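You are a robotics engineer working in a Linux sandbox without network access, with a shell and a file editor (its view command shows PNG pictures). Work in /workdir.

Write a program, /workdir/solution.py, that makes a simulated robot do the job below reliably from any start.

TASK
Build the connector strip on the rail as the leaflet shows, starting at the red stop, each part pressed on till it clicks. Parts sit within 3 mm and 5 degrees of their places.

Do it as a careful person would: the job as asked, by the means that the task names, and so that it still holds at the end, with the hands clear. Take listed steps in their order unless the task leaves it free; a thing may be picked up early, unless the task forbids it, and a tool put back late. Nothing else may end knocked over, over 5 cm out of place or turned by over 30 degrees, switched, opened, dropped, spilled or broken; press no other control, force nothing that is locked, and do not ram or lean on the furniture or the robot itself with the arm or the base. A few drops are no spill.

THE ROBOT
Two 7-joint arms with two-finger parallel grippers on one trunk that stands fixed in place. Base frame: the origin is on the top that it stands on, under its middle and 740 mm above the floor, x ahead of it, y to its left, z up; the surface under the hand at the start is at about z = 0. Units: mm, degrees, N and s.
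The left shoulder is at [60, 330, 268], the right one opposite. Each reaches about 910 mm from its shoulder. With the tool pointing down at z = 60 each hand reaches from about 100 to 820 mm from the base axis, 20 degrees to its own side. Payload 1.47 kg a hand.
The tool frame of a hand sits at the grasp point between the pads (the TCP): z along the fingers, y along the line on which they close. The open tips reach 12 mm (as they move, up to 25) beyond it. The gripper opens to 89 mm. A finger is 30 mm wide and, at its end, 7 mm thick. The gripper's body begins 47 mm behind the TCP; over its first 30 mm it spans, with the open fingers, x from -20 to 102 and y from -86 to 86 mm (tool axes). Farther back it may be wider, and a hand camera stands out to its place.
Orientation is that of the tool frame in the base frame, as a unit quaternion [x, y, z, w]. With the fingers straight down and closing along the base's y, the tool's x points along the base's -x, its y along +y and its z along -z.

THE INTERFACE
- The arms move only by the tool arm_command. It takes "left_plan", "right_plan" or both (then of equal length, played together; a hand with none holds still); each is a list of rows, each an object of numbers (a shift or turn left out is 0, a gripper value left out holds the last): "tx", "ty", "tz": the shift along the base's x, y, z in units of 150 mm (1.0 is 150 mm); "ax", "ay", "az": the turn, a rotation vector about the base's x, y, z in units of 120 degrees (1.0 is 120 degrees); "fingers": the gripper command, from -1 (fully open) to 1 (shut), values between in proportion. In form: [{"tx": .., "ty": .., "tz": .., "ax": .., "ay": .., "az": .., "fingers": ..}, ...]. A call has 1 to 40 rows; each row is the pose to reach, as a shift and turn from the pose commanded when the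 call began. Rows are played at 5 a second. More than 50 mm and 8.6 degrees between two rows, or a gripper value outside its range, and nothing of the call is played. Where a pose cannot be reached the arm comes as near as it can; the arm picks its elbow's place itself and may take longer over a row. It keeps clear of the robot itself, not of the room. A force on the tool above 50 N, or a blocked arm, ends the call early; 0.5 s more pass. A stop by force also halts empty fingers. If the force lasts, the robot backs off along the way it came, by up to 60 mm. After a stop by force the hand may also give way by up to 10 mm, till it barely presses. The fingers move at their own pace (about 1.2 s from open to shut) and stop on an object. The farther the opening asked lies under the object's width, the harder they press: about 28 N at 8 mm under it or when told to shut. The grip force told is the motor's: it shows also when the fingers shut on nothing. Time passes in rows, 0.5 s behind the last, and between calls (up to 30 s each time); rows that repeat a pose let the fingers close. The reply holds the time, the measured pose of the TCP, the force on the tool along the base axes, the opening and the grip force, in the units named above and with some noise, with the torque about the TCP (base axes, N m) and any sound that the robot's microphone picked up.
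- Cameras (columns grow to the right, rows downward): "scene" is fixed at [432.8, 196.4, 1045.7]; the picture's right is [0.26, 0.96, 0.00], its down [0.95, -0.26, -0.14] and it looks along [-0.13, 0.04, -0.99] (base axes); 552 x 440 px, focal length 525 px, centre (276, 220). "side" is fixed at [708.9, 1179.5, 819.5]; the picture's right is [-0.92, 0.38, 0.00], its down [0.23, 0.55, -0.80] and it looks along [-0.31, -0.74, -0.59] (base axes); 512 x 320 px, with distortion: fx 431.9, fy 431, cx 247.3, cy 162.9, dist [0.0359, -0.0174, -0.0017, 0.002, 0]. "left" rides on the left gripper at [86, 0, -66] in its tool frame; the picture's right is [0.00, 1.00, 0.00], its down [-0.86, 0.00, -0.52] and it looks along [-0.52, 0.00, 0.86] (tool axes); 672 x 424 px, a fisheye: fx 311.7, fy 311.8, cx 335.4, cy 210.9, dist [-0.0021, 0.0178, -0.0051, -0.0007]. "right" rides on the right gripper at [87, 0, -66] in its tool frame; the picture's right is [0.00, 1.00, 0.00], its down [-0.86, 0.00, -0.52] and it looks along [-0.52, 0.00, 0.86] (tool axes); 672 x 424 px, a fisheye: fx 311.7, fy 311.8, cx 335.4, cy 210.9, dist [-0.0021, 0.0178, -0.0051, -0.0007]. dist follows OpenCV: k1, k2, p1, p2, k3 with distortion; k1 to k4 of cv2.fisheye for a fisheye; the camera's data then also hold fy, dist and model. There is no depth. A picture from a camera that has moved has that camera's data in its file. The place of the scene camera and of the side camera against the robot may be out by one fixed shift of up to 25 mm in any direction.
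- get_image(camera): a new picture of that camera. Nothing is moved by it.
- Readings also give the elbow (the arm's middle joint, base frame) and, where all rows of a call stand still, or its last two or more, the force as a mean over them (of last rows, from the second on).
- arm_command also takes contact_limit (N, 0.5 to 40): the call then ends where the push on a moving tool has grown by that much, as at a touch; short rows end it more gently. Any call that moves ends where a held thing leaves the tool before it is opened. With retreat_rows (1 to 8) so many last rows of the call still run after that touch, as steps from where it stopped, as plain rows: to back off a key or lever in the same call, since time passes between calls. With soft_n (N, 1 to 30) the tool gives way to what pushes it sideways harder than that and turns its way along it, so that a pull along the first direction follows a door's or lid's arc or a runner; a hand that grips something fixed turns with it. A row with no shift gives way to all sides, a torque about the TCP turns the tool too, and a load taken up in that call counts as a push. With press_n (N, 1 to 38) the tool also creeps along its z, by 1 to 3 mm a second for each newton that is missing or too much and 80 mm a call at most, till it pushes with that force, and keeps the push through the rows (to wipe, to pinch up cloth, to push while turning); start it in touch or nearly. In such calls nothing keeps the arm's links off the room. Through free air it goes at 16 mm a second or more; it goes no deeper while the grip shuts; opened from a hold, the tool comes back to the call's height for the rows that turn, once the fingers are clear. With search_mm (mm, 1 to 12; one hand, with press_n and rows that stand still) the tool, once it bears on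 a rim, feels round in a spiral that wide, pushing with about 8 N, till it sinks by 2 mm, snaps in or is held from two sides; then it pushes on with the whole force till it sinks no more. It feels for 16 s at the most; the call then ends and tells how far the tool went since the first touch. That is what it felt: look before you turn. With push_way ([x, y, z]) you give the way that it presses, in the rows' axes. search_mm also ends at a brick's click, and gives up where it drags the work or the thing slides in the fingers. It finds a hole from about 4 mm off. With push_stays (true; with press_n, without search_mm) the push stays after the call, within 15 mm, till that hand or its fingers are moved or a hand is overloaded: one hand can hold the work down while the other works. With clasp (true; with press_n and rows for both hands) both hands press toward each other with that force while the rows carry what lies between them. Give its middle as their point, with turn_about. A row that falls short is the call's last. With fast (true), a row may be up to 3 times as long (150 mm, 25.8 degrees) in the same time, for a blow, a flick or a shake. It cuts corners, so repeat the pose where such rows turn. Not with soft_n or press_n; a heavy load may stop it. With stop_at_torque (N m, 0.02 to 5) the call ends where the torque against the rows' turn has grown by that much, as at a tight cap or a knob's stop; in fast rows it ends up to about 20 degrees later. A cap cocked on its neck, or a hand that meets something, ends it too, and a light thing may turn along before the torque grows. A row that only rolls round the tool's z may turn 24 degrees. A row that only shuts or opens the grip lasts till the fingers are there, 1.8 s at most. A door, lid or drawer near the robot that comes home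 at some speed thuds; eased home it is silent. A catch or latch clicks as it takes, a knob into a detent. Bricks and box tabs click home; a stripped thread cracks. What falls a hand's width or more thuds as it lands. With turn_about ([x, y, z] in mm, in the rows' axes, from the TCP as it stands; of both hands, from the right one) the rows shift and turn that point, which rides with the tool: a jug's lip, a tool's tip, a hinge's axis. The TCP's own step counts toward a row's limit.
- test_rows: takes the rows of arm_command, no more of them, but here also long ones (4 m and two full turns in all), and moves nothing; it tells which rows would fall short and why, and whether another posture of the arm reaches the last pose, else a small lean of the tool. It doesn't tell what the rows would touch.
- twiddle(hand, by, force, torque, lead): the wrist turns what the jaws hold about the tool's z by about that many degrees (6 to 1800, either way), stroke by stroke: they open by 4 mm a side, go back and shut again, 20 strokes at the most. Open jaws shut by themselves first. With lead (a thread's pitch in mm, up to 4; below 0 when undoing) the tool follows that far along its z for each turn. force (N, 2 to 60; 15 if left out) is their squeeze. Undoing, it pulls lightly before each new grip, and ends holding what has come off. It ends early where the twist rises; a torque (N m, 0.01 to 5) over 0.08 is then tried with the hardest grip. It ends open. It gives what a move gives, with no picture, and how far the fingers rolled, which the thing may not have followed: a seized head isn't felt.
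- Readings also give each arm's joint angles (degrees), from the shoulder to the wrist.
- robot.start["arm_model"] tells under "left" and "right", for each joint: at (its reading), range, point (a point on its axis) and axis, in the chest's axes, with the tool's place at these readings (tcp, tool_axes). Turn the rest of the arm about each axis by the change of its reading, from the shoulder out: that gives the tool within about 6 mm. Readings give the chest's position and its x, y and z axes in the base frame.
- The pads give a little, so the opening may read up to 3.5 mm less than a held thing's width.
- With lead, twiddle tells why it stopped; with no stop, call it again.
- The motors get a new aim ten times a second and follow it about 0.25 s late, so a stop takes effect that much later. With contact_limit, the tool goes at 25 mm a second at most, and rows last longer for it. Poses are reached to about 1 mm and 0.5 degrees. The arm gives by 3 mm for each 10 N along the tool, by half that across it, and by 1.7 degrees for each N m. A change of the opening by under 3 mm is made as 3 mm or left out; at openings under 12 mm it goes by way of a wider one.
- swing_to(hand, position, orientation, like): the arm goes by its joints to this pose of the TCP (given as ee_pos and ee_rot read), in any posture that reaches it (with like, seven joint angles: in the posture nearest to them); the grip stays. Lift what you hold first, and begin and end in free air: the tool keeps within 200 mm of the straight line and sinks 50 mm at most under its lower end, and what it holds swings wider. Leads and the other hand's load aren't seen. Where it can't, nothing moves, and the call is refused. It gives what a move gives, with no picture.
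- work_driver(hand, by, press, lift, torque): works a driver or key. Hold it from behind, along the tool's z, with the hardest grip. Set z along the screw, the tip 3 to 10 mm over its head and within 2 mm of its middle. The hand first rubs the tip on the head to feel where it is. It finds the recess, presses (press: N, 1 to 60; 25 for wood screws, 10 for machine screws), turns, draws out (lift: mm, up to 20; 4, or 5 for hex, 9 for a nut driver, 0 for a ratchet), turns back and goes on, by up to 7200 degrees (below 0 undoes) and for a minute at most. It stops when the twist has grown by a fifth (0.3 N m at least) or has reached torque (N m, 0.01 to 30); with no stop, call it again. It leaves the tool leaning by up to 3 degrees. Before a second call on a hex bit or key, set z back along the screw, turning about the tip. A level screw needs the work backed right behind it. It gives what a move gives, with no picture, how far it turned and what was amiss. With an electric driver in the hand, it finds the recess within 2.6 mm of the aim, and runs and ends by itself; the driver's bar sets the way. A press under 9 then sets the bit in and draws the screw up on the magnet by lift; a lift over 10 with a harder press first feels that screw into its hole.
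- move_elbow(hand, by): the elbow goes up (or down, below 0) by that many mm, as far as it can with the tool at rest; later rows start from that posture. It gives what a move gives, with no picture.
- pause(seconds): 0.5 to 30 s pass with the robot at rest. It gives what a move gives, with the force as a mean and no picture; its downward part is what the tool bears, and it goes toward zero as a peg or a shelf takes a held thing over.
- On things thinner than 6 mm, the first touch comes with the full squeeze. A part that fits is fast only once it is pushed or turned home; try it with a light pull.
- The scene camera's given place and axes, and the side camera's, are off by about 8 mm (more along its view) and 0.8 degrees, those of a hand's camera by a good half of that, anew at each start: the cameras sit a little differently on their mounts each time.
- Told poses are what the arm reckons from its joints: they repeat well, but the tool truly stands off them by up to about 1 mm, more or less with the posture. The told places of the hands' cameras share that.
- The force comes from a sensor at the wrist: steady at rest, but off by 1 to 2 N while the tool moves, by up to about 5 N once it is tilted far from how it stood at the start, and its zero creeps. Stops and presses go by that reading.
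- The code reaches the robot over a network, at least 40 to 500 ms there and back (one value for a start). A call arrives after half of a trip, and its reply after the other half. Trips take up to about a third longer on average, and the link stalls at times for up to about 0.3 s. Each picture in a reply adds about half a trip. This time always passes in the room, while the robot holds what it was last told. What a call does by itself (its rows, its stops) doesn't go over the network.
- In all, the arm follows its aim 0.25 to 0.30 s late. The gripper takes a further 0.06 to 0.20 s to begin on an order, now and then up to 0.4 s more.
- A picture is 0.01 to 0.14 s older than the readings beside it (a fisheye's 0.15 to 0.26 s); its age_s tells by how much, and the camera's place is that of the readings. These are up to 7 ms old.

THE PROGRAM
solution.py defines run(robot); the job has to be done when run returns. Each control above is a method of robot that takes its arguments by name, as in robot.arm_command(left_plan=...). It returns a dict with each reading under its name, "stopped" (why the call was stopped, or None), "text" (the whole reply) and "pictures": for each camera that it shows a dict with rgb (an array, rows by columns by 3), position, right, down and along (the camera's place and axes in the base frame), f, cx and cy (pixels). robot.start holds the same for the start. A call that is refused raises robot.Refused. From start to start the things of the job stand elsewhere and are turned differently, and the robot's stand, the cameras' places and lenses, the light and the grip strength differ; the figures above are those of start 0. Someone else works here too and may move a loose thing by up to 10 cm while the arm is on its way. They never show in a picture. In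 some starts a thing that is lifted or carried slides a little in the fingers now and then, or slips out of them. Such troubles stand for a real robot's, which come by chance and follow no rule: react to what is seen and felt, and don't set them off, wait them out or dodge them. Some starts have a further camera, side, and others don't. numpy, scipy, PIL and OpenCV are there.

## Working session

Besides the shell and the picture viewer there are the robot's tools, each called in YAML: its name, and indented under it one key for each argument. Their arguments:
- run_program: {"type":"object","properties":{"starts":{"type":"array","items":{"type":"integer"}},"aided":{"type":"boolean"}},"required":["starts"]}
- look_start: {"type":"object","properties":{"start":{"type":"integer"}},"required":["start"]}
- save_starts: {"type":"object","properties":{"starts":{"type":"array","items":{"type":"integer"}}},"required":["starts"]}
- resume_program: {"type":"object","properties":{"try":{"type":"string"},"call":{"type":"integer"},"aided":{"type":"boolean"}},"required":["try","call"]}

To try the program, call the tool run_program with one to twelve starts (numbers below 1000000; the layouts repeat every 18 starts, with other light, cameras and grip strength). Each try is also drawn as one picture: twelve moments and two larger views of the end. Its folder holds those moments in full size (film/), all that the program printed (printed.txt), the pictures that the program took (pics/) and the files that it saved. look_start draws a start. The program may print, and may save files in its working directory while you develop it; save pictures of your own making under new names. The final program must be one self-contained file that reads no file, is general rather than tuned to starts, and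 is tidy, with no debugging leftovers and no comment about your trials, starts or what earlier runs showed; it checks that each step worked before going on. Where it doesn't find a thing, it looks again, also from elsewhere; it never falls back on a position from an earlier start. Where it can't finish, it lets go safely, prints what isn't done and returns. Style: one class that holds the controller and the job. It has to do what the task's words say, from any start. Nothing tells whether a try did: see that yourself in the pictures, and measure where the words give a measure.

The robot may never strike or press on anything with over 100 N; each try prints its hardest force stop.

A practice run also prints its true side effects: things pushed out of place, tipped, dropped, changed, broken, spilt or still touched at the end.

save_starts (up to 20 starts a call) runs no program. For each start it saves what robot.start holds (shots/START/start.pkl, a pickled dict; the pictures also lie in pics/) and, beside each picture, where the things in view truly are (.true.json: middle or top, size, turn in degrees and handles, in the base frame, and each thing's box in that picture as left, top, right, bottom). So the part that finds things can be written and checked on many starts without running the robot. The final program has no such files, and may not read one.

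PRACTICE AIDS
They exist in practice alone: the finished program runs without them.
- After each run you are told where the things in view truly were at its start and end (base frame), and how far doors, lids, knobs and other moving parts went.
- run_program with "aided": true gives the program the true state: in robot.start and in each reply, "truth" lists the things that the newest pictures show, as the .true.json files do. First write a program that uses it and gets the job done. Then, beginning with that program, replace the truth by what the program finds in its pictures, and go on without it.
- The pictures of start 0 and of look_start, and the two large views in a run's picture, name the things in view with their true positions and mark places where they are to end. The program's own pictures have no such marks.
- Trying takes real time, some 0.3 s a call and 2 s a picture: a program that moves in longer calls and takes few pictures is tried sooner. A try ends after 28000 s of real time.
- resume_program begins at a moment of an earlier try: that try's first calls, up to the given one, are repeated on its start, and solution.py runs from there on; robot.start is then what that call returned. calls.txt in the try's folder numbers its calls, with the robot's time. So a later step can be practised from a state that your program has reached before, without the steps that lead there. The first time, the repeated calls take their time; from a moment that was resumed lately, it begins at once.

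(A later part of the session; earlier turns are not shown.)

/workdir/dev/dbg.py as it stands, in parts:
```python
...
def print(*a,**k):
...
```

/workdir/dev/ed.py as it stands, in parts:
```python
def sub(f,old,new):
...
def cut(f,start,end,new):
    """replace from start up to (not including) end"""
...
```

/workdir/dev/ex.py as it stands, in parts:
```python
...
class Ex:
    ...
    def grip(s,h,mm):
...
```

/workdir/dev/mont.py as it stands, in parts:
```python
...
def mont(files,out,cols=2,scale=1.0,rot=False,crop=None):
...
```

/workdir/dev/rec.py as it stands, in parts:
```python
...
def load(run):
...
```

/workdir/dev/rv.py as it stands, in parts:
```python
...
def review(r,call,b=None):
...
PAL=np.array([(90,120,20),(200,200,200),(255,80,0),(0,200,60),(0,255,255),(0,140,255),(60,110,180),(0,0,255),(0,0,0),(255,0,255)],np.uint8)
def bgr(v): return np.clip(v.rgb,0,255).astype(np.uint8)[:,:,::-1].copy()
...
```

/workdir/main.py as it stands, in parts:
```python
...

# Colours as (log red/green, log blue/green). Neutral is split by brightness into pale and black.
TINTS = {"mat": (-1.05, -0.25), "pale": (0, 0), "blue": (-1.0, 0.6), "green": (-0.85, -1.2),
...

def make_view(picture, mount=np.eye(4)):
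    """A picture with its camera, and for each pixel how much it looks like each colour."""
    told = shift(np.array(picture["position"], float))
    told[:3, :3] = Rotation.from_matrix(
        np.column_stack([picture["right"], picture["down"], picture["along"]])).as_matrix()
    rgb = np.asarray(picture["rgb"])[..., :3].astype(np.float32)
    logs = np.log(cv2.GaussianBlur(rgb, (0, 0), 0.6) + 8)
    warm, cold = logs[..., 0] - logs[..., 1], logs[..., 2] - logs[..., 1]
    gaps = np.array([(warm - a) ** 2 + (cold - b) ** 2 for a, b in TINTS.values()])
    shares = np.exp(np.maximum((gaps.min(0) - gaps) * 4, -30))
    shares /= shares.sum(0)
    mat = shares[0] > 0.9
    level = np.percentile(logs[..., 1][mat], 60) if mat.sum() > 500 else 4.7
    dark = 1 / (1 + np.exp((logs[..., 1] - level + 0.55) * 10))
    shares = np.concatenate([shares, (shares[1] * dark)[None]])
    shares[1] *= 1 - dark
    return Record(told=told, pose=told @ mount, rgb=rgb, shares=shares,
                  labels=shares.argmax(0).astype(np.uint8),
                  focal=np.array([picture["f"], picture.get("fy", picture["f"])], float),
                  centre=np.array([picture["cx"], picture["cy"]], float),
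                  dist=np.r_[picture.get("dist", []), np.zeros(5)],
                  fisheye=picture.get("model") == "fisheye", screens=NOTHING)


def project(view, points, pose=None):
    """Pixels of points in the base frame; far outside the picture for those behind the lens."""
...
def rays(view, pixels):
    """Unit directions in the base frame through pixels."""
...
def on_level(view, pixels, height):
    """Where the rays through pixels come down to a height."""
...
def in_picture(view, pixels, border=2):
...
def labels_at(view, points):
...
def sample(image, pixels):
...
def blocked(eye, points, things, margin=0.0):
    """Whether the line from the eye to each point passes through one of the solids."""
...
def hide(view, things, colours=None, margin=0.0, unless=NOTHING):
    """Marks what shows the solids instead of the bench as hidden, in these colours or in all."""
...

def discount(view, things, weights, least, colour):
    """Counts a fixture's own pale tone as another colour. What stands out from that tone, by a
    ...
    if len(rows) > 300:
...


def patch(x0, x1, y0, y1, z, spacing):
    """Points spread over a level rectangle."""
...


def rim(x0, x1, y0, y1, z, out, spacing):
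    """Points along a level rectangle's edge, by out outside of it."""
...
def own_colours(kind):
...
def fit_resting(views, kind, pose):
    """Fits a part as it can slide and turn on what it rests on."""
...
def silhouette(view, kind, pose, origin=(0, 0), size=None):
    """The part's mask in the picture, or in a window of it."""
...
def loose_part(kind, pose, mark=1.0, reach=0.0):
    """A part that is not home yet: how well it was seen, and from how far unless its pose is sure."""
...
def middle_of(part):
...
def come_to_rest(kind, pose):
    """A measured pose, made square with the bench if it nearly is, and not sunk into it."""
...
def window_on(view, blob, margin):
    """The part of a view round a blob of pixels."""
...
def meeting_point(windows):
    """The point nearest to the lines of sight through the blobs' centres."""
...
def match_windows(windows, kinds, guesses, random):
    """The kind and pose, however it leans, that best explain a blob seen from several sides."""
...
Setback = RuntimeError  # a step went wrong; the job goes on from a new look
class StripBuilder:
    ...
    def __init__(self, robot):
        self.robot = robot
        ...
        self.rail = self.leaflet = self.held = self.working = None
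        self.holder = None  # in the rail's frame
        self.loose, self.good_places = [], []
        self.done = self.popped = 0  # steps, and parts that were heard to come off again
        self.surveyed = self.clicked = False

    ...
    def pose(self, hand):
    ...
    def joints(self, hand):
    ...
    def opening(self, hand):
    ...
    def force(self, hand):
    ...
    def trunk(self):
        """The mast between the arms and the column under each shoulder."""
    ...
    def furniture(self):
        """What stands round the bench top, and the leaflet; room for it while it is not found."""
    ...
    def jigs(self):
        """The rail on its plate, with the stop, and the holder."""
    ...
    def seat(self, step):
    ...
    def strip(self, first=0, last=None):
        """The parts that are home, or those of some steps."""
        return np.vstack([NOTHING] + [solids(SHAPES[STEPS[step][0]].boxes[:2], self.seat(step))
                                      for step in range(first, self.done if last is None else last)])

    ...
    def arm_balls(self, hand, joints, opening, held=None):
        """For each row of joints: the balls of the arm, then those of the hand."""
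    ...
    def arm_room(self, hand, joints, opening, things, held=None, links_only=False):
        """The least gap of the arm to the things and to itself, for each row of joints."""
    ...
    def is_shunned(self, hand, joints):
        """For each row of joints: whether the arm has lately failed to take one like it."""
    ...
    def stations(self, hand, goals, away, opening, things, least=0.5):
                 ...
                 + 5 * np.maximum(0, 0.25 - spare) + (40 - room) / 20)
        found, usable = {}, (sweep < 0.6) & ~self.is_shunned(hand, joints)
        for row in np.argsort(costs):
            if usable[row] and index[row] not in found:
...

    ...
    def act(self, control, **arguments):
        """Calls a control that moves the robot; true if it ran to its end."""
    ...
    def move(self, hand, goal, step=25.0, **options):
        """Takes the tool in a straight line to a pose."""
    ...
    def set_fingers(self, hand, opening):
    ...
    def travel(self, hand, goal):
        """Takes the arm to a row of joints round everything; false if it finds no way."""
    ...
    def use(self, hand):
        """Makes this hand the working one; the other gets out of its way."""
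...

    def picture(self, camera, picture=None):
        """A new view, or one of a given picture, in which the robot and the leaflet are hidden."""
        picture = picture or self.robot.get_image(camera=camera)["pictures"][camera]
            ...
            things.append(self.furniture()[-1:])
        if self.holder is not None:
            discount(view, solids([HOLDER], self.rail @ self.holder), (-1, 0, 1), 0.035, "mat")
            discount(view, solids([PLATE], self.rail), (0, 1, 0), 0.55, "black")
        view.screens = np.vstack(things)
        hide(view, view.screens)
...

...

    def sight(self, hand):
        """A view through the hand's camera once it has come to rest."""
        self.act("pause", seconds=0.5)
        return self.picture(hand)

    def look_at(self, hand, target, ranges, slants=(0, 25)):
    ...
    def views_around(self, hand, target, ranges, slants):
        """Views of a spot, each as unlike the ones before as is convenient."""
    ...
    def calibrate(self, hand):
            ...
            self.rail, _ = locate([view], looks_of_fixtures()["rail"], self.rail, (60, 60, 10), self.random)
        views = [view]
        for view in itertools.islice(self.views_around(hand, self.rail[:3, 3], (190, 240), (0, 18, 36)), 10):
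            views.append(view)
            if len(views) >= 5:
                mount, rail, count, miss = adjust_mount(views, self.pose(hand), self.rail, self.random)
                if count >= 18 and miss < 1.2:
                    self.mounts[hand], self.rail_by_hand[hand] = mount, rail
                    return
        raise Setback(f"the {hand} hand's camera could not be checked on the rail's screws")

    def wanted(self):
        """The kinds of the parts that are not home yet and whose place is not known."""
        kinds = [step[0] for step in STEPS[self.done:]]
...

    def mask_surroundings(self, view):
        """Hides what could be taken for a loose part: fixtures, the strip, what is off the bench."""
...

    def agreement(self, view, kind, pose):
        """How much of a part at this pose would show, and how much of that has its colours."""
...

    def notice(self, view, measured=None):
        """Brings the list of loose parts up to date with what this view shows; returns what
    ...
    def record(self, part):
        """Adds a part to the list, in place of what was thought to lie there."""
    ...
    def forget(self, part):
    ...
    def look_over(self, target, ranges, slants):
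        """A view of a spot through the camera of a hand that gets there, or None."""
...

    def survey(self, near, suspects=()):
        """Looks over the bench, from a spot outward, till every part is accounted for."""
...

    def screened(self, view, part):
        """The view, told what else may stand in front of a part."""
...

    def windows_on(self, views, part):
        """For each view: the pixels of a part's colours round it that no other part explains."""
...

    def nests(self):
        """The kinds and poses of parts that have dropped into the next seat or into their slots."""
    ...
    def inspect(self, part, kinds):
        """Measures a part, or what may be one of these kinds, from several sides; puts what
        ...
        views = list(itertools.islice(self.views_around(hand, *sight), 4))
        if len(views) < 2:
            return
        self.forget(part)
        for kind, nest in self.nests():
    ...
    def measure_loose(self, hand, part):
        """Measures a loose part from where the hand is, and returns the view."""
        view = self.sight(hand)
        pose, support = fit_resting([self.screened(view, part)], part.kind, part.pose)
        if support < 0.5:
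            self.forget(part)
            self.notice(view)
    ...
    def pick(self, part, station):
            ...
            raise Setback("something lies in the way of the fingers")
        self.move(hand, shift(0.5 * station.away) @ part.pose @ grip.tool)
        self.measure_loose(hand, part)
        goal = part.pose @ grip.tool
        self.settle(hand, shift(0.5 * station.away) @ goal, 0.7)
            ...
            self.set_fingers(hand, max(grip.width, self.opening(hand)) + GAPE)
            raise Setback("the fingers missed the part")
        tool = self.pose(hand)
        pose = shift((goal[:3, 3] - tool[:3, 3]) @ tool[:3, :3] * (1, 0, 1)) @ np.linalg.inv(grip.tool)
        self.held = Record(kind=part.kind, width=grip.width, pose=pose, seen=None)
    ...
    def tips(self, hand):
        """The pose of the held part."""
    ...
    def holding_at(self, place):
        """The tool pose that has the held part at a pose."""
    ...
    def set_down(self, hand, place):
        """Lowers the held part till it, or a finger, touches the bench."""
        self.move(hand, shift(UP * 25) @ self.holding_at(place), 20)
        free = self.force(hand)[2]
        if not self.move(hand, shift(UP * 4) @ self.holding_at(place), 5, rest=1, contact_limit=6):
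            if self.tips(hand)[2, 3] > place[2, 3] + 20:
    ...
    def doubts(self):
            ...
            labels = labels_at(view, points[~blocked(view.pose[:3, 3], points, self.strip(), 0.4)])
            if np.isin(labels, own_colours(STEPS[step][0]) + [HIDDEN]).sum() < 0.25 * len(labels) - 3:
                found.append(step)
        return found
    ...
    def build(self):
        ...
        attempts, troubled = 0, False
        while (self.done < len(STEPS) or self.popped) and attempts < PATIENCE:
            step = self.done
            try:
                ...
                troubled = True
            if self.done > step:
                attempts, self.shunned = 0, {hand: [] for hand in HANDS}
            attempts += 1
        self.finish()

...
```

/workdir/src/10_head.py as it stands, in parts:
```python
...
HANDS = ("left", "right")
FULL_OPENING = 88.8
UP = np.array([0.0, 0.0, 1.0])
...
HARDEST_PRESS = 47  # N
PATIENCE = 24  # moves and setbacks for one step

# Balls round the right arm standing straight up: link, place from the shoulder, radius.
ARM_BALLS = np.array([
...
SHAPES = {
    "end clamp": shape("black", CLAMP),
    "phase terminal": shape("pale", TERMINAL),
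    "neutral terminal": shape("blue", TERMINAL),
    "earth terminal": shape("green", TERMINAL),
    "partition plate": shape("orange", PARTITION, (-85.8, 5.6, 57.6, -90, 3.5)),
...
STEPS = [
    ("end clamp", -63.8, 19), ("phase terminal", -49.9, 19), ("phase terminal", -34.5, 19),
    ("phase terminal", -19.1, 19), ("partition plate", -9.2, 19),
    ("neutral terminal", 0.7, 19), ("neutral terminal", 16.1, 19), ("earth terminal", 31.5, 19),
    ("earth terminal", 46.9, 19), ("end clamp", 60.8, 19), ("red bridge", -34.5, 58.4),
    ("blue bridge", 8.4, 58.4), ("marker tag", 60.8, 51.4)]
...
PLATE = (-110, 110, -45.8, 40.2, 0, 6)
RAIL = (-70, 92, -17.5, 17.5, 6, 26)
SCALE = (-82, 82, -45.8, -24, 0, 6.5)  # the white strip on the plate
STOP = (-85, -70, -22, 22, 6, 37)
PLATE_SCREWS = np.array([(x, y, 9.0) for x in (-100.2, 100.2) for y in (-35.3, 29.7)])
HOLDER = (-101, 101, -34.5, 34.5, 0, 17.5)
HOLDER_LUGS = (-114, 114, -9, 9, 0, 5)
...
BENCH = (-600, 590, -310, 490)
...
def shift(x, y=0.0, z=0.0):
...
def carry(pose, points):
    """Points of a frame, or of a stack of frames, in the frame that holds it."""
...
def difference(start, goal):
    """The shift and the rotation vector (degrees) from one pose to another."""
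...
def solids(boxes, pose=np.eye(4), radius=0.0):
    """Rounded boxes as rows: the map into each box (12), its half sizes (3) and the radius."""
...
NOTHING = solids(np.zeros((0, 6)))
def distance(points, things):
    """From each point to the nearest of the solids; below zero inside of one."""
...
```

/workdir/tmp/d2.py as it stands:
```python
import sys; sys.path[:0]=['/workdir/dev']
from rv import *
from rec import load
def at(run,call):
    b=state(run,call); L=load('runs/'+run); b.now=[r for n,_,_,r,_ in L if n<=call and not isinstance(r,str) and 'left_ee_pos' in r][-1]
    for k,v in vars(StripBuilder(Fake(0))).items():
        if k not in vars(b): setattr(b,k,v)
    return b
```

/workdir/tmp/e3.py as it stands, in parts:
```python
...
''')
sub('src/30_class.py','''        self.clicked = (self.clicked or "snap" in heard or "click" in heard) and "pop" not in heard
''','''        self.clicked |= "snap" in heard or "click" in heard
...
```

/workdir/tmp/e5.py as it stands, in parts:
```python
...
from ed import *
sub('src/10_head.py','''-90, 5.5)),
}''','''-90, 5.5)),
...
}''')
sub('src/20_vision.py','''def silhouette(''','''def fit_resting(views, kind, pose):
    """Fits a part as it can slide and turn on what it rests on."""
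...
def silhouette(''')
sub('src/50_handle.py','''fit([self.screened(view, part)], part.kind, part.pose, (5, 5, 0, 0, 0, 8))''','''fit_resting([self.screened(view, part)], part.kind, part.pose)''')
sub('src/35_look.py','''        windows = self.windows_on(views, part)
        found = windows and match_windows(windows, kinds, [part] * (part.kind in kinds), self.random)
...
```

View /workdir/tmp/a.png

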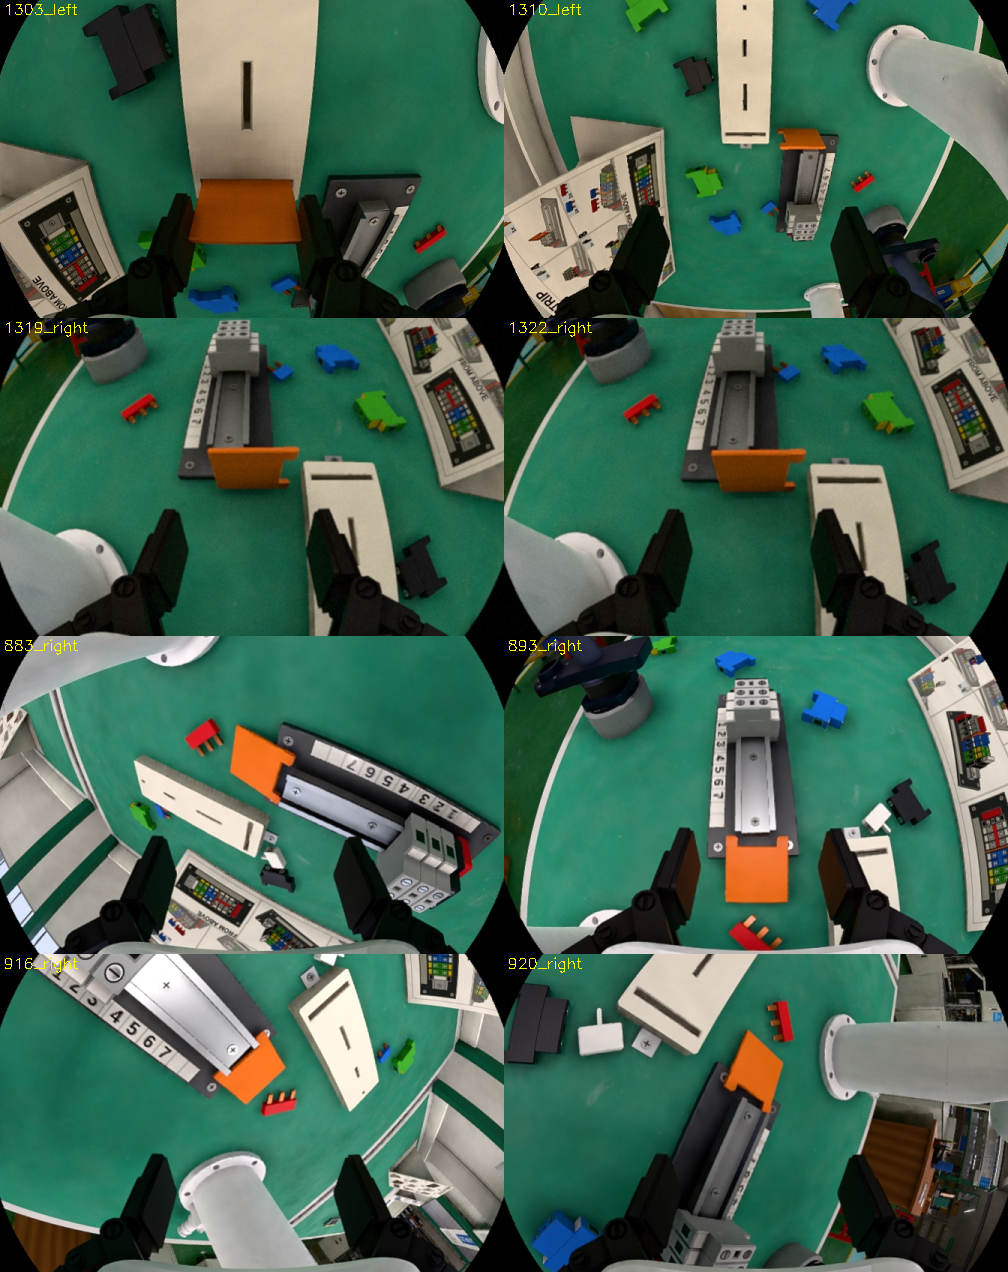

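```bash
cd /workdir; awk '/^\[821 /,/^\[873 /' runs/026_start50/trace.txt | cut -c1-260; grep -h "out of reach" runs/02[3-6]*/trace.txt | sed -E 's/^\[[^]]*\] //' | cut -c1-130 | sort | uniq -c | sort -rn | head; python - <<'E'
import sys; sys.path[:0]=['/workdir/dev']
from rec import load
L=load('/workdir/runs/026_start60')
for n,name,kw,r,_ in L:
    if n in (1266,1272): print(n,r['text'][:900]); print()
E
```

```text
[821 t1465 r1594]    record partition plate [ 195. -222.    9.] mark 0.93 reach 150
[821 t1465 r1596] STEP 4 partition plate stand right 57>45 [ 195. -222.    9.] [ 293. -215.    3.]
   fit051 err [-0.4  0.9  1. ] was [ 0.3  0.7 -0. ] fit_resting partition plate d [-0.8  0.2  1. ] rv [ 0.  -0.5  0.1] sup 0.91
[831 t1492 r1614] arm_command ["right hand out of reach, approached as far as the arm can: row 1 (row 1: the arm would meet the robot's body; "]
   fit052 err [-0.2  0.9  1. ] was [-0.4  0.9  1. ] fit_resting partition plate d [0.2 0.  0. ] rv [-0.  0. -0.] sup 0.90
[834 t1495 r1616] arm_command ["right hand out of reach, approached as far as the arm can: row 3 (row 3: the arm would meet the robot's body; "]
[835 t1496 r1617] arm_command ["right hand out of reach, approached as far as the arm can: row 1 (row 1: the arm would meet the robot's body; "]
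[836 t1497 r1618] arm_command ["right hand out of reach, approached as far as the arm can: row 1 (row 1: the arm would meet the robot's body; "]
[837 t1498 r1618] arm_command ["right hand out of reach, approached as far as the arm can: row 1 (row 1: the arm would meet the robot's body; "]
[838 t1499 r1619] arm_command ["right hand out of reach, approached as far as the arm can: row 1 (row 1: the arm would meet the robot's body; "]
[838 t1499 r1619] SETBACK the fingers touched something on their way down
[840 t1505 r1623] NOTE inspect partition plate [ 195. -223.    9.] mark 0.93
[856] inspected fit053 partition plate [ 195.4 -222.     6.8] up [ 0.    0.98 -0.21] mark 0.90 err [ 0.4 -0.  -1.2]
[857 t1536 r1652]    record partition plate [ 195. -222.    8.] mark 0.90 reach 150
[857 t1536 r1652] STEP 4 partition plate stand right 57>45 [ 195. -222.    8.] [ 293. -215.    3.]
   fit054 err [-0.4  0.7  1. ] was [ 0.4  0.5 -0.1] fit_resting partition plate d [-0.9  0.2  1.1] rv [-0.  -0.3  0.1] sup 0.91
[866 t1554 r1664] arm_command ["right hand out of reach, approached as far as the arm can: row 1 (row 1: the arm would meet the robot's body; "]
   fit055 err [-0.2  0.7  0.9] was [-0.4  0.7  1. ] fit_resting partition plate d [ 0.2 -0.  -0.1] rv [ 0.   0.1 -0. ] sup 0.90
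[869 t1557 r1667] arm_command ["right hand out of reach, approached as far as the arm can: row 1 (row 1: the arm would meet the robot's body; "]
[871 t1561 r1669] arm_command ["right hand out of reach, approached as far as the arm can: row 1 (row 1: the arm would meet the robot's body; "]
[872 t1562 r1669] arm_command ["right hand out of reach, approached as far as the arm can: row 1 (row 1: the arm would meet the robot's body; "]
[873 t1563 r1670] arm_command ["right hand out of reach, approached as far as the arm can: row 2 (row 2: the arm would meet the robot's body; "]
     29 arm_command ["right hand out of reach, approached as far as the arm can: row 1 (row 1: the arm would meet the robot's body; "]
      2 arm_command ["right hand out of reach, approached as far as the arm can: row 3 (row 3: the arm would meet the robot's body; "]
      1 arm_command ['right hand out of reach, approached as far as the arm can: row 6 (row 6: the arm would meet the other arm; sho']
      1 arm_command ['right hand out of reach, approached as far as the arm can: row 5 (row 5: the arm is stretched; short by 1.0 mm']
      1 arm_command ["right hand out of reach, approached as far as the arm can: row 2 (row 2: the arm would meet the robot's body; "]
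1266 time_s: 2429.6
left_ee_pos: [465.7, 220.7, 396.9]
left_ee_rot: [0.991, -0.13, -0.001, 0.002]
left_wrist_force: [-0.7, -0.1, 0.1]
left_torque: [-0.01, -0.08, 0.02]
left_opening: 88.8
left_gripper_force: 0.0
left_joint angles: [15.6, -9.8, -0.5, 99.7, 0.1, 90.1, 0.1]
left_elbow: [61.8, 330.1, 565.9]
right_ee_pos: [213.8, -286.5, 72.1]
right_ee_rot: [0.607, 0.617, 0.351, -0.357]
right_wrist_force: [-0.4, 1.4, -0.5]
right_torque: [-0.04, -0.05, -0.03]
right_opening: 64.0
right_gripper_force: 0.1
right_joint angles: [-46.0, 35.3, -7.7, 150.6, -139.3, -58.5, -8.0]
right_elbow: [201.9, -486.9, 477.1]
right hand out of reach, approached as far as the arm can: row 1 (row 1: the arm would meet the robot's body; short by 10.0 mm and 0.0 degrees)
right joints allow a turn about the tool's z of: [150.0, 0.0]
chest position: [0.1, 0.0, 268.0]
chest axes: [[1.0, 0.0, 0.0], [0.0, 1.0, 0.0], [0.0, 0.0, 1

1272 time_s: 2435.4
left_ee_pos: [465.7, 220.7, 396.9]
left_ee_rot: [0.991, -0.13, -0.001, 0.002]
left_wrist_force: [-0.7, -0.2, 0.0]
left_torque: [0.01, -0.08, 0.03]
left_opening: 88.8
left_gripper_force: 0.0
left_joint angles: [15.6, -9.8, -0.5, 99.7, 0.1, 90.1, 0.1]
left_elbow: [61.8, 330.1, 565.9]
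right_ee_pos: [213.9, -286.7, 72.1]
right_ee_rot: [0.607, 0.617, 0.351, -0.357]
right_wrist_force: [-0.4, 1.7, -0.5]
right_torque: [-0.06, -0.05, -0.03]
right_opening: 64.0
right_gripper_force: 0.1
right_joint angles: [-46.0, 35.2, -7.7, 150.6, -139.3, -58.5, -8.0]
right_elbow: [201.9, -486.9, 477.1]
right hand out of reach, approached as far as the arm can: row 1 (row 1: the arm would meet the robot's body; short by 8.0 mm and 0.0 degrees)
right joints allow a turn about the tool's z of: [150.0, 0.0]
chest position: [0.1, 0.0, 268.0]
chest axes: [[1.0, 0.0, 0.0], [0.0, 1.0, 0.0], [0.0, 0.0, 1.0
```

```bash
cd /workdir; cat > tmp/e1.py <<'E'
import sys; sys.path[:0]=['/workdir/tmp']
from d2 import *
import glob
for run in ['026_start60','026_start50']+[r[5:] for r in glob.glob('runs/02[345]*')]:
    try: L=load('runs/'+run)
    except: continue
    S=[n for n,_,_,r,_ in L if not isinstance(r,str) and "would meet the robot" in r['text']]
    for n in S[:1]+S[-1:]:
        b=at(run,n); h='right' if 'right hand out' in b.now['text'] else 'left'
        B=b.arm_balls(h,b.joints(h),b.opening(h))[0]
        T=b.trunk(); g=np.array([distance(B[:,:3],T[i:i+1])-B[:,3] for i in range(len(T))]); g[:,:3]=999
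        i,j=np.unravel_index(g.argmin(),g.shape)
        print(run,n,'trunk solid',i,'ball',j,B[j].round(),'gap %.1f'%g.min(),'self %.1f'%b.arm_room(h,b.joints(h),b.opening(h),solids([(9e3,9e3,0,0,0,0)]))[0])
E
python tmp/e1.py
```

```text
026_start60 1252 trunk solid 7 ball 100 [ 158. -336.  101.   19.] gap 22.6 self 49.6
026_start60 1287 trunk solid 7 ball 100 [ 159. -336.  101.   19.] gap 23.7 self 50.3
026_start50 831 trunk solid 7 ball 22 [ 172. -337.  156.   43.] gap 12.9 self 24.3
026_start50 907 trunk solid 7 ball 22 [ 169. -336.  136.   43.] gap 9.7 self 31.2
024_start40 143 trunk solid 4 ball 38 [143. 296. 124.  27.] gap 6.4 self 97.6
024_start40 143 trunk solid 4 ball 38 [143. 296. 124.  27.] gap 6.4 self 97.6
```

```bash
cd /workdir; grep -E "doubts|END" runs/026_start63/trace.txt runs/026_start55/trace.txt; cat > tmp/e2.py <<'E'
import sys; sys.path[:0]=['/workdir/tmp']
from d2 import *
import re
ims=[]
for run in ['026_start63','026_start55']:
    n=int(re.findall(r'\[(\d+) [^\n]*NOTE doubts',open('runs/%s/trace.txt'%run).read())[0])
    b=at(run,n); b.done=13; b,v=review(run,n,b)
    im=bgr(v); lab=PAL[v.labels].copy(); c=project(v,carry(b.rail,(0,0,60))).astype(int)
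    im=cv2.resize(im,None,fx=2,fy=2,interpolation=cv2.INTER_CUBIC); lab=cv2.resize(lab,None,fx=2,fy=2,interpolation=0)
    for step in range(13):
        form = SHAPES[STEPS[step][0]]
        half = form.boxes[form.boxes[:, 5].argmax(), 1] - 1
        points = carry(b.seat(step), patch(-half, half, -1, 1, form.height + 0.5, 1))
        pts=points[~blocked(v.pose[:3, 3], points, b.strip(), 0.4)]
        for p in project(v,pts): cv2.circle(im,tuple((p*2).astype(int).tolist()),0,(255,0,255),-1)
        print(step,np.bincount(labels_at(v,pts),minlength=10))
    s=np.s_[max(0,c[1]*2-300):c[1]*2+300,c[0]*2-300:c[0]*2+300]
    ims+=[im[s],lab[s]]
from mont import mont
mont(ims,'tmp/a.png',2)
E
python tmp/e2.py
```

```text
runs/026_start63/trace.txt:[1581 t2747 r2977] NOTE doubts [5, 6, 11]
runs/026_start63/trace.txt:[1584 t2756 r2983] END 13
runs/026_start55/trace.txt:[1517 t2263 r2509] NOTE doubts [5]
runs/026_start55/trace.txt:[1521 t2272 r2515] END 13
0 [  0  10   0   0   0   0   5  10 111   0]
1 [ 0 22  0  0  0  0  0  0 74  0]
2 [ 0 67  0  0  0  0  0  0 29  0]
3 [ 0 56  0  0  0  0  0  0 40  0]
4 [  0   0   0   0   0   0 221   0   3   0]
5 [ 0 51  0  0  0  0  0  0 45  0]
6 [ 0 50  0  0  0  0  0  0 46  0]
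7 [ 2 51  0 57  3  0  0  0 23  0]
8 [ 0  0  0 73  0  0  0  0 63  0]
9 [0 0 0 0 0 0 0 0 0 0]
10 [  0   0   0   0   0   0   0 168   0   0]
11 [  0   0   6   0   0   0   0   0 102   0]
12 [  0 120   0   0   0   0   0   0   0   0]
0 [  0  12   0   0   0   0   0   5 108   0]
1 [ 0 28  0  0  0  0  0  0 68  0]
2 [ 0 36  0  0  0  0  0  0 60  0]
3 [ 0 60  0  0  0  0  0  0 36  0]
4 [  0   0   0   0   0   7 215   0   2   0]
5 [ 0 58 20  0  0  0  0  0 18  0]
6 [ 0 56 25  0  0  0  0  0 15  0]
7 [16 54  0 61  0  0  0  0  5  0]
8 [13 45  0 64  0  0  0  0 14  0]
9 [0 0 0 0 0 0 0 0 0 0]
10 [  0   0   0   0   0   0   0 168   0   0]
11 [  0   0 108   0   0   0   0   0   0   0]
12 [  0 120   0   0   0   0   0   0   0   0]
```

View /workdir/tmp/a.png

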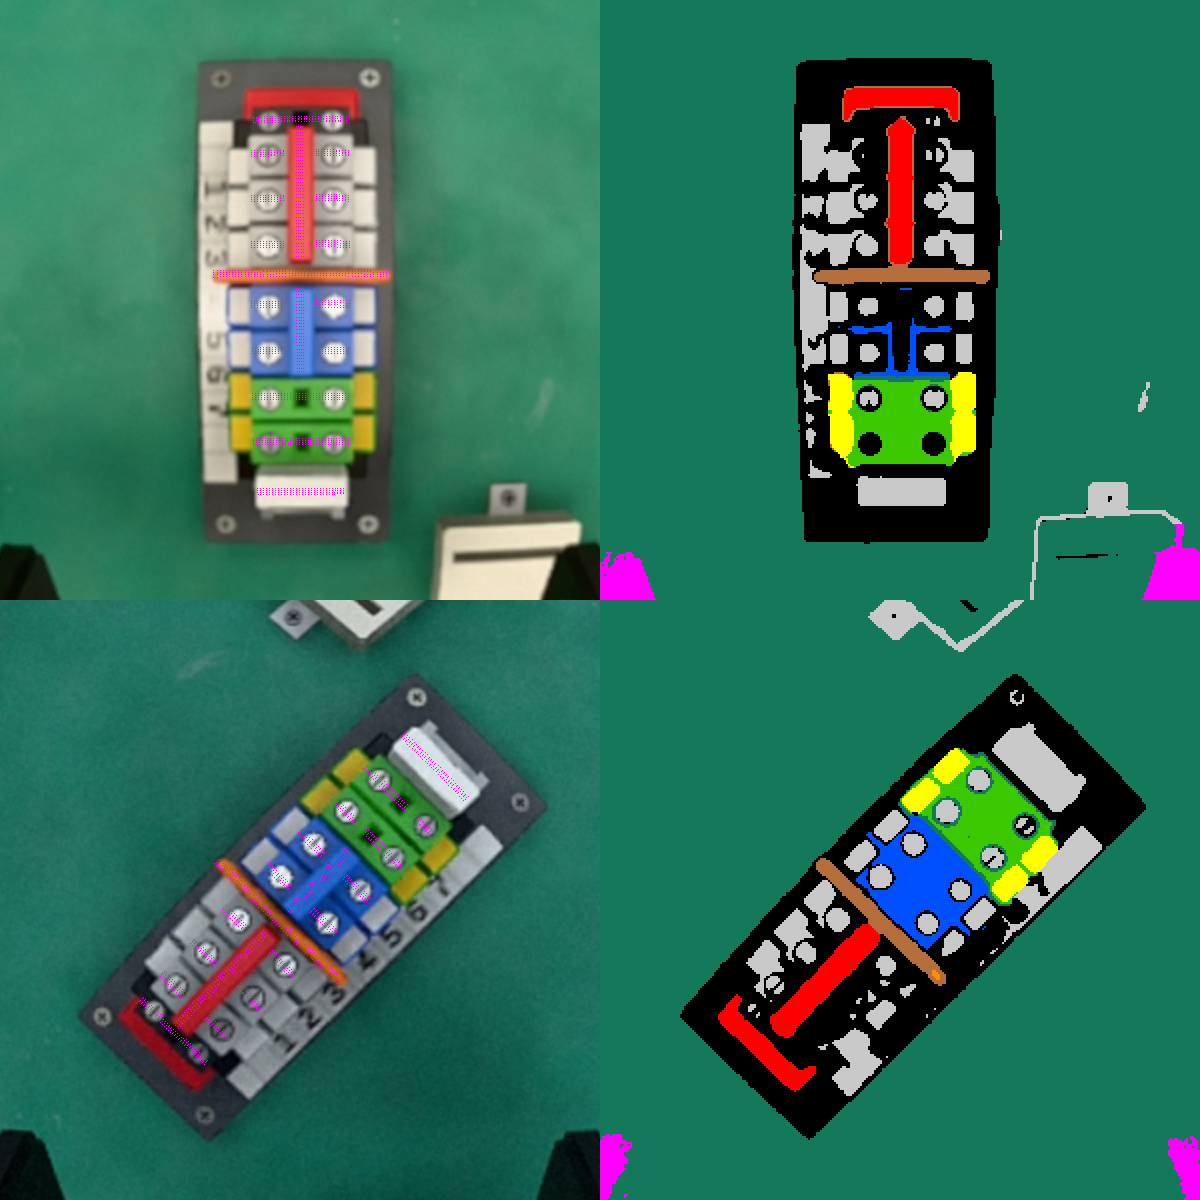

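```bash
cd /workdir; cat dev/ed.py; cat > tmp/p1.py <<'E'
import sys; sys.path[:0]=['/workdir/dev']
from ed import *
V='src/20_vision.py'; C='src/30_class.py'; L='src/35_look.py'; H='src/50_handle.py'; D='src/10_head.py'
cut(V,'# Colours as (log red','def make_view','''# Colours as (log red/green, log blue/green), some also as they look under a sheen. Neutral is
# split by brightness into pale and black.
TINTS = {"mat": [(-1.05, -0.25)], "pale": [(0, 0)], "blue": [(-1.0, 0.6), (-0.4, 0.5)],
         "green": [(-0.85, -1.2)], "yellow": [(0.1, -1.4)], "orange": [(0.7, -1.6), (0.65, -0.65)],
         "red": [(1.4, 0)]}
COLOURS = list(TINTS) + ["black", "hidden"]
HIDDEN = COLOURS.index("hidden")
# What else shows on a part beside its own colour: pins and labels.
ALSO = {"black": [], "pale": [], "blue": ["orange", "yellow"], "green": ["yellow"],
        "orange": ["yellow"], "red": ["orange", "yellow"]}


''')
sub(V,'''    gaps = np.array([(warm - a) ** 2 + (cold - b) ** 2 for a, b in TINTS.values()])
''','''    gaps = np.array([np.min([(warm - a) ** 2 + (cold - b) ** 2 for a, b in tints], 0)
                     for tints in TINTS.values()])
''')
sub(V,'''fisheye=picture.get("model") == "fisheye", screens=NOTHING)''','''fisheye=picture.get("model") == "fisheye", screens=NOTHING, subtracted=False)''')
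cut(V,'def discount(','def patch(','''def discount(view, things, cover, weights, least, colour):
    """Counts a fixture's own pale tone, as it shows beside what covers it, as another colour.
    What stands out from that tone, by a weighted sum of the logarithms of red, green and blue,
    is left pale."""
    pale, other, eye = COLOURS.index("pale"), COLOURS.index(colour), view.pose[:3, 3]
    pixels = np.argwhere(np.isin(view.labels, (pale, COLOURS.index("black"))))[:, ::-1]
    pixels = pixels[blocked(eye, on_level(view, pixels, 0), things, 2)]
    (columns, rows), bare = pixels.T, ~blocked(eye, on_level(view, pixels, 0), cover, 2)
    if bare.sum() > 200:
        tones = np.log(cv2.GaussianBlur(view.rgb, (0, 0), 1.0)[rows, columns] + 8) @ weights
        own = np.clip(1.25 - 0.75 * (tones - np.percentile(tones[bare], 45)) / least, 0, 1)
        moved = np.outer((1, -1), own * view.shares[pale, rows, columns])
        view.shares[[[other], [pale]], rows, columns] += moved
        view.labels[rows, columns] = view.shares[:, rows, columns].argmax(0)


def all_pixels(view):
    return np.moveaxis(np.indices(view.labels.shape)[::-1], 0, -1)


def subtract(view, earlier):
    """Counts as mat whatever looks as it did in an earlier view from about the same place."""
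    warped = sample(earlier.rgb, project(earlier, on_level(view, all_pixels(view), 15)))
    now, before = (np.log(cv2.GaussianBlur(rgb, (0, 0), 0.8) + 20) for rgb in (view.rgb, warped))
    change = np.maximum(now - cv2.dilate(before, None), cv2.erode(before, None) - now).max(2)
    changed = cv2.morphologyEx((change > 0.05).astype(np.uint8), cv2.MORPH_OPEN, None)
    changed = cv2.morphologyEx(changed, cv2.MORPH_CLOSE, None, iterations=5)
    same = cv2.dilate(changed, None) == 0
    view.shares[:, same] = np.eye(HIDDEN)[:, :1]
    view.labels[same], view.subtracted = 0, True


''')
sub(D,'PATIENCE = 24  # moves and setbacks for one step\n','PATIENCE = 24  # moves and setbacks for one step\nTIME_LIMIT = 7000  # s\n')
sub(C,'''        self.holder = None  # in the rail's frame
        self.loose, self.good_places = [], []
''','''        self.holder = None  # in the rail's frame
        self.backdrops = {}  # for each hand: rows of joints, and how the rail looked from there
        self.loose, self.good_places, self.dismissed = [], [], []
''')
sub(C,'''SHAPES[STEPS[step][0]].boxes[:2], self.seat(step))''','''SHAPES[STEPS[step][0]].boxes, self.seat(step))''')
sub(C,'''        found, usable = {}, (sweep < 0.6) & ~self.is_shunned(hand, joints)
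''','''        balls = self.arm_balls(hand, first, opening)[:, 17:]
        costs += np.maximum(0, 30 - (distance(balls[..., :3], self.trunk()) - balls[..., 3]).min(1)) / 8
        found, usable = {}, (sweep < 0.6) & ~self.is_shunned(hand, joints)
''')
sub(L,'''    def picture(self, camera, picture=None):
        """A new view, or one of a given picture, in which the robot and the leaflet are hidden."""''','''    def picture(self, camera, picture=None, backdrop=None):
        """A new view, or one of a given picture, in which the robot and the leaflet are hidden."""''')
sub(L,'''        if self.holder is not None:
            discount(view, solids([HOLDER], self.rail @ self.holder), (-1, 0, 1), 0.035, "mat")
            discount(view, solids([PLATE], self.rail), (0, 1, 0), 0.55, "black")
''','''        if backdrop is not None:
            subtract(view, backdrop)
        elif self.holder is not None:
            cover = np.vstack([solids([RAIL, SCALE], self.rail), self.strip()])
            discount(view, solids([HOLDER], self.rail @ self.holder), cover, (-1, 0, 1), 0.035, "mat")
            discount(view, solids([PLATE], self.rail), cover, (0, 1, 0), 0.55, "black")
''')
sub(L,'''    def sight(self, hand):
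        """A view through the hand's camera once it has come to rest."""
        self.act("pause", seconds=0.5)
        return self.picture(hand)
''','''    def sight(self, hand, backdrop=None):
        """A view through the hand's camera once it has come to rest."""
        self.act("pause", seconds=0.5)
        return self.picture(hand, backdrop=backdrop)
''')
sub(L,'''        views = [view]
        for view in itertools.islice(self.views_around(hand, self.rail[:3, 3], (190, 240), (0, 18, 36)), 10):
            views.append(view)
''','''        views, backdrops = [view], []
        for view in itertools.islice(self.views_around(hand, self.rail[:3, 3], (190, 240), (0, 18, 36)), 10):
            views.append(view)
            backdrops.append((self.joints(hand), view))
''')
sub(L,'''                    self.mounts[hand], self.rail_by_hand[hand] = mount, rail
                    return
''','''                    self.mounts[hand], self.rail_by_hand[hand] = mount, rail
                    self.backdrops[hand] = backdrops[:5]
                    for each in views:
                        each.pose = each.told @ mount
                    return
''')
cut(L,'    def mask_surroundings','    def agreement','''    def mask_fixtures(self, view):
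        """Hides the rail, the plate and the holder's rim and slots in their own colours."""
        holder, (x0, x1, y0, y1, _, top) = self.rail @ self.holder, HOLDER
        screws = np.repeat(PLATE_SCREWS, 2, axis=1) + (-4, 4, -4, 4, -3, 0)
        hide(view, solids([RAIL, SCALE, *screws], self.rail), ("pale",), 2)
        hide(view, solids([PLATE, RAIL], self.rail), ("black",), 2)
        hide(view, solids([STOP], self.rail), margin=2)
        slots = [(along - length / 2, along + length / 2, -width / 2, width / 2, top - 1, top)
                 for along, length, width, *_ in (form.slot for form in SHAPES.values() if form.slot)]
        hide(view, solids([HOLDER, HOLDER_LUGS], holder), ("pale", "black"), 2.5,
             solids([(x0 + 3, x1 - 3, y0 + 3, y1 - 3, top, top + 0.1)], holder))
        hide(view, solids(slots, holder), ("black",), 2)

    def mask_surroundings(self, view):
        """Hides what could be taken for a loose part: fixtures, the strip, what is off the bench."""
        if not view.subtracted:
            self.mask_fixtures(view)
        left, right, front, back = BENCH
        hide(view, self.strip(), margin=2)
        hide(view, solids([(-9e4, left + 25, -9e4, 9e4, -9, 1), (right - 25, 9e4, -9e4, 9e4, -9, 1),
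                           (-9e4, 9e4, -9e4, front + 15, -9, 1), (-9e4, 9e4, back - 25, 9e4, -9, 1)],
                          self.rail))
        if self.held is not None:
            held = solids(SHAPES[self.held.kind].boxes, self.tips(self.working), 5)
            view.screens = np.vstack([view.screens, held])
            hide(view, held)

''')
cut(L,'    def survey(','    def screened','''    def sweep(self, near, ranges, slants):
        """Views of the whole bench, from a spot outward."""
        cells = carry(self.rail, patch(-500, 500, -260, 400, 0, 55))
        cells = cells[distance(cells + UP * 10, np.vstack([self.furniture(), self.trunk()])) > 12]
        while len(cells):
            cell = cells[np.linalg.norm(cells - near, axis=1).argmin()]
            gaps = np.linalg.norm(cells - cell, axis=1)
            crowd = cells[gaps < 170]
            view = self.look_over(crowd.mean(0) if len(crowd) > 3 else cell, ranges, slants)
            cells = cells[gaps > 60]
            if view is not None:
                eye, around = view.pose[:3, 3], cells[:, None] + rim(0, 0, 0, 0, 8, 30, 1)
                clear = in_picture(view, project(view, around)) & ~blocked(eye, around, view.screens)
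                cells = cells[~clear.all(1) | (np.linalg.norm(cells - eye, axis=1) > 1.35 * ranges[0])]
                yield view

    def survey(self, near, suspects=()):
        """Looks for the missing parts, first near a spot, till every part is accounted for."""
        suspects, by_rail = list(suspects), self.surveyed and distance(near, self.jigs()[:1]) < 90
        self.dismissed = [spot for spot in self.dismissed if np.linalg.norm(spot - near) > 100]
        for ranges, slants in (((340,), (0, 22)), ((230,), (20, 40))):
            for count, view in enumerate(self.sweep(near, ranges, slants) if self.wanted() else ()):
                suspects = self.notice(view) + suspects
                if by_rail:
                    self.search_rail()
                    by_rail = False
                if self.surveyed and count < 2:
                    self.follow_up(suspects, near, 220, 2)
                if not self.wanted():
                    break
            by_rail, self.surveyed = ranges[0] > 300 and self.done > 0, True
            self.follow_up(suspects, near, 900, 4)

    def wanted_like(self, kind):
        """The missing kinds that have the colour of this one."""
        return sorted({other for other in self.wanted() if SHAPES[other].colour == SHAPES[kind].colour})

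    def follow_up(self, suspects, near, within, most):
        """Inspects the likeliest of the suspects round a spot that could be a missing part."""
        for suspect in sorted(suspects, key=lambda part: np.linalg.norm(middle_of(part) - near) - 700 * part.mark):
            spot, kinds = middle_of(suspect), self.wanted_like(suspect.kind)
            known = self.dismissed + [middle_of(part) for part in self.loose
                                      if SHAPES[part.kind].colour == SHAPES[suspect.kind].colour]
            if (most and kinds and np.linalg.norm(spot - near) < within
                    and all(np.linalg.norm(spot - other) > 30 for other in known)):
                self.dismissed.append(spot)
                self.inspect(suspect, kinds)
                most -= 1

    def search_rail(self):
        """Looks for missing parts on and beside the rail, by what has changed since it was bare."""
        if not self.wanted():
            return
        hand, backdrops = next(iter(self.backdrops.items()))
        self.use(hand)
        self.set_fingers(hand, FULL_OPENING)
        views = [self.sight(hand, backdrop) for joints, backdrop in backdrops if self.travel(hand, joints)]
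        for kind in sorted(set(self.wanted())) if len(views) > 1 else ():
            if kind in self.wanted():
                self.identify(views, loose_part(kind, self.rail), self.wanted_like(kind), (150, 62, 48))

''')
cut(L,'    def windows_on','    def nests','''    def windows_on(self, views, part, radii):
        """For each view: the pixels of a part's colours round it that no other part explains."""
        spot, colours = middle_of(part), own_colours(part.kind)
        alike = [other for other in self.loose if set(own_colours(other.kind)) & set(colours)]
        for view in views:
            self.mask_surroundings(view)
            for other in alike:
                mask = silhouette(view, other.kind, other.pose).astype(np.uint8)
                view.labels[cv2.dilate(mask, None, iterations=2) > 0] = HIDDEN
        for radius in radii:
            windows = []
            for view in views:
                off = np.cross(rays(view, all_pixels(view)), spot - view.pose[:3, 3])
                blob = (np.linalg.norm(off, axis=-1) < radius) & np.isin(view.labels, colours)
                blob = cv2.morphologyEx(blob.astype(np.uint8), cv2.MORPH_OPEN, None)
                _, pieces, sizes, _ = cv2.connectedComponentsWithStats(blob)
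                sizes = np.r_[0, sizes[1:, cv2.CC_STAT_AREA]]
                if sizes.max() > 80:
                    blob = sizes[pieces] >= sizes.max() * (1 if radius > 100 else 0.03)
                    windows.append(window_on(self.screened(view, part), blob, 70))
            if len(windows) < 2:
                return []
            spot = meeting_point(windows)
        return windows

''')
cut(L,'''        if len(views) < 2:
            return
        self.forget(part)''',None,'''        if len(views) > 1:
            self.forget(part)
            self.identify(views, part, kinds, (62, 48))

    def identify(self, views, part, kinds, radii):
        """Lists what the views show of these kinds, within so many mm of a guess."""
        for kind, nest in self.nests():
            if kind in kinds and np.linalg.norm((nest[:3, 3] - middle_of(part))[:2]) < radii[0] - 25:
                pose, support = fit_resting([self.screened(view, part) for view in views], kind, nest)
                if support > 0.55 and np.abs(difference(nest, pose)).max() < 3:
                    return self.record(loose_part(kind, pose, support))
        windows = self.windows_on(views, part, radii)
        found = windows and match_windows(windows, kinds, [part] * (part.kind in kinds), self.random)
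        if found and found.mark > 0.55:
            self.record(loose_part(found.kind, come_to_rest(found.kind, found.pose), found.mark))
''')
sub(H,'''        pose, support = fit_resting([self.screened(view, part)], part.kind, part.pose)
        if support < 0.5:
''','''        screened = self.screened(view, part)
        pose, support = fit_resting([screened], part.kind, part.pose)
        if support < 0.5 and part.inspected and distance(middle_of(part), self.jigs()[:1]) < 30:
            support, pose = self.agreement(screened, part.kind, part.pose)[1], part.pose
        if support < 0.5:
''')
sub(H,'''        self.move(hand, shift(0.5 * station.away) @ part.pose @ grip.tool)
        self.measure_loose(hand, part)
''','''        self.shunned[hand].append(station.joints)  # unless the grip succeeds
        if not self.move(hand, shift(0.5 * station.away) @ part.pose @ grip.tool):
            raise Setback("the hand cannot come down to the part")
        self.measure_loose(hand, part)
''')
sub(H,'''            raise Setback("the fingers missed the part")
''','''            raise Setback("the fingers missed the part")
        self.shunned[hand].pop()
''')
sub(H,'''        self.move(hand, shift(UP * 25) @ self.holding_at(place), 20)
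        free = self.force(hand)[2]
''','''        start = self.joints(hand)
        if not self.move(hand, shift(UP * 25) @ self.holding_at(place), 20):
            self.shunned[hand].append(start)
            raise Setback("the hand cannot come down to the place")
        free = self.force(hand)[2]
''')
sub(H,'''            half = form.boxes[form.boxes[:, 5].argmax(), 1] - 1
            points = carry(self.seat(step), patch(-half, half, -1, 1, form.height + 0.5, 1))
''','''            x, y = form.boxes[form.boxes[:, 5].argmax(), [1, 3]] - 1
            points = carry(self.seat(step), patch(-x, x, -y, y, form.height + 0.5, 1))
''')
sub(H,'''            if np.isin(labels, own_colours(STEPS[step][0]) + [HIDDEN]).sum() < 0.25 * len(labels) - 3:
''','''            if np.isin(labels, own_colours(STEPS[step][0]) + [HIDDEN]).sum() < 0.15 * len(labels) - 5:
''')
sub(H,'''        while (self.done < len(STEPS) or self.popped) and attempts < PATIENCE:
''','''        while ((self.done < len(STEPS) or self.popped) and attempts < PATIENCE
               and self.now["time_s"] < TIME_LIMIT):
''')
sub(H,'''            if self.done > step:
                attempts, self.shunned = 0, {hand: [] for hand in HANDS}
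            attempts += 1
''','''            attempts = 0 if self.done > step else attempts + 1
            if attempts % 8 == 0:
                self.shunned, self.dismissed = {hand: [] for hand in HANDS}, []
''')
E
python tmp/p1.py && python dev/mk.py && grep -n "copper" main.py; cat dev/mk.py
```

```text
def sub(f,old,new):
    f='/workdir/'+f; s=open(f).read(); assert s.count(old)==1,(f,s.count(old),old); open(f,'w').write(s.replace(old,new))
def cut(f,start,end,new):
    """replace from start up to (not including) end"""
    f='/workdir/'+f; s=open(f).read(); a=s.index(start); b=s.index(end,a+1) if end else len(s); open(f,'w').write(s[:a]+new+s[b:])
import glob
def build():
    open('/workdir/main.py','w').write(''.join(open(f).read() for f in sorted(glob.glob('/workdir/src/*.py'))))
if __name__=='__main__': build()
```

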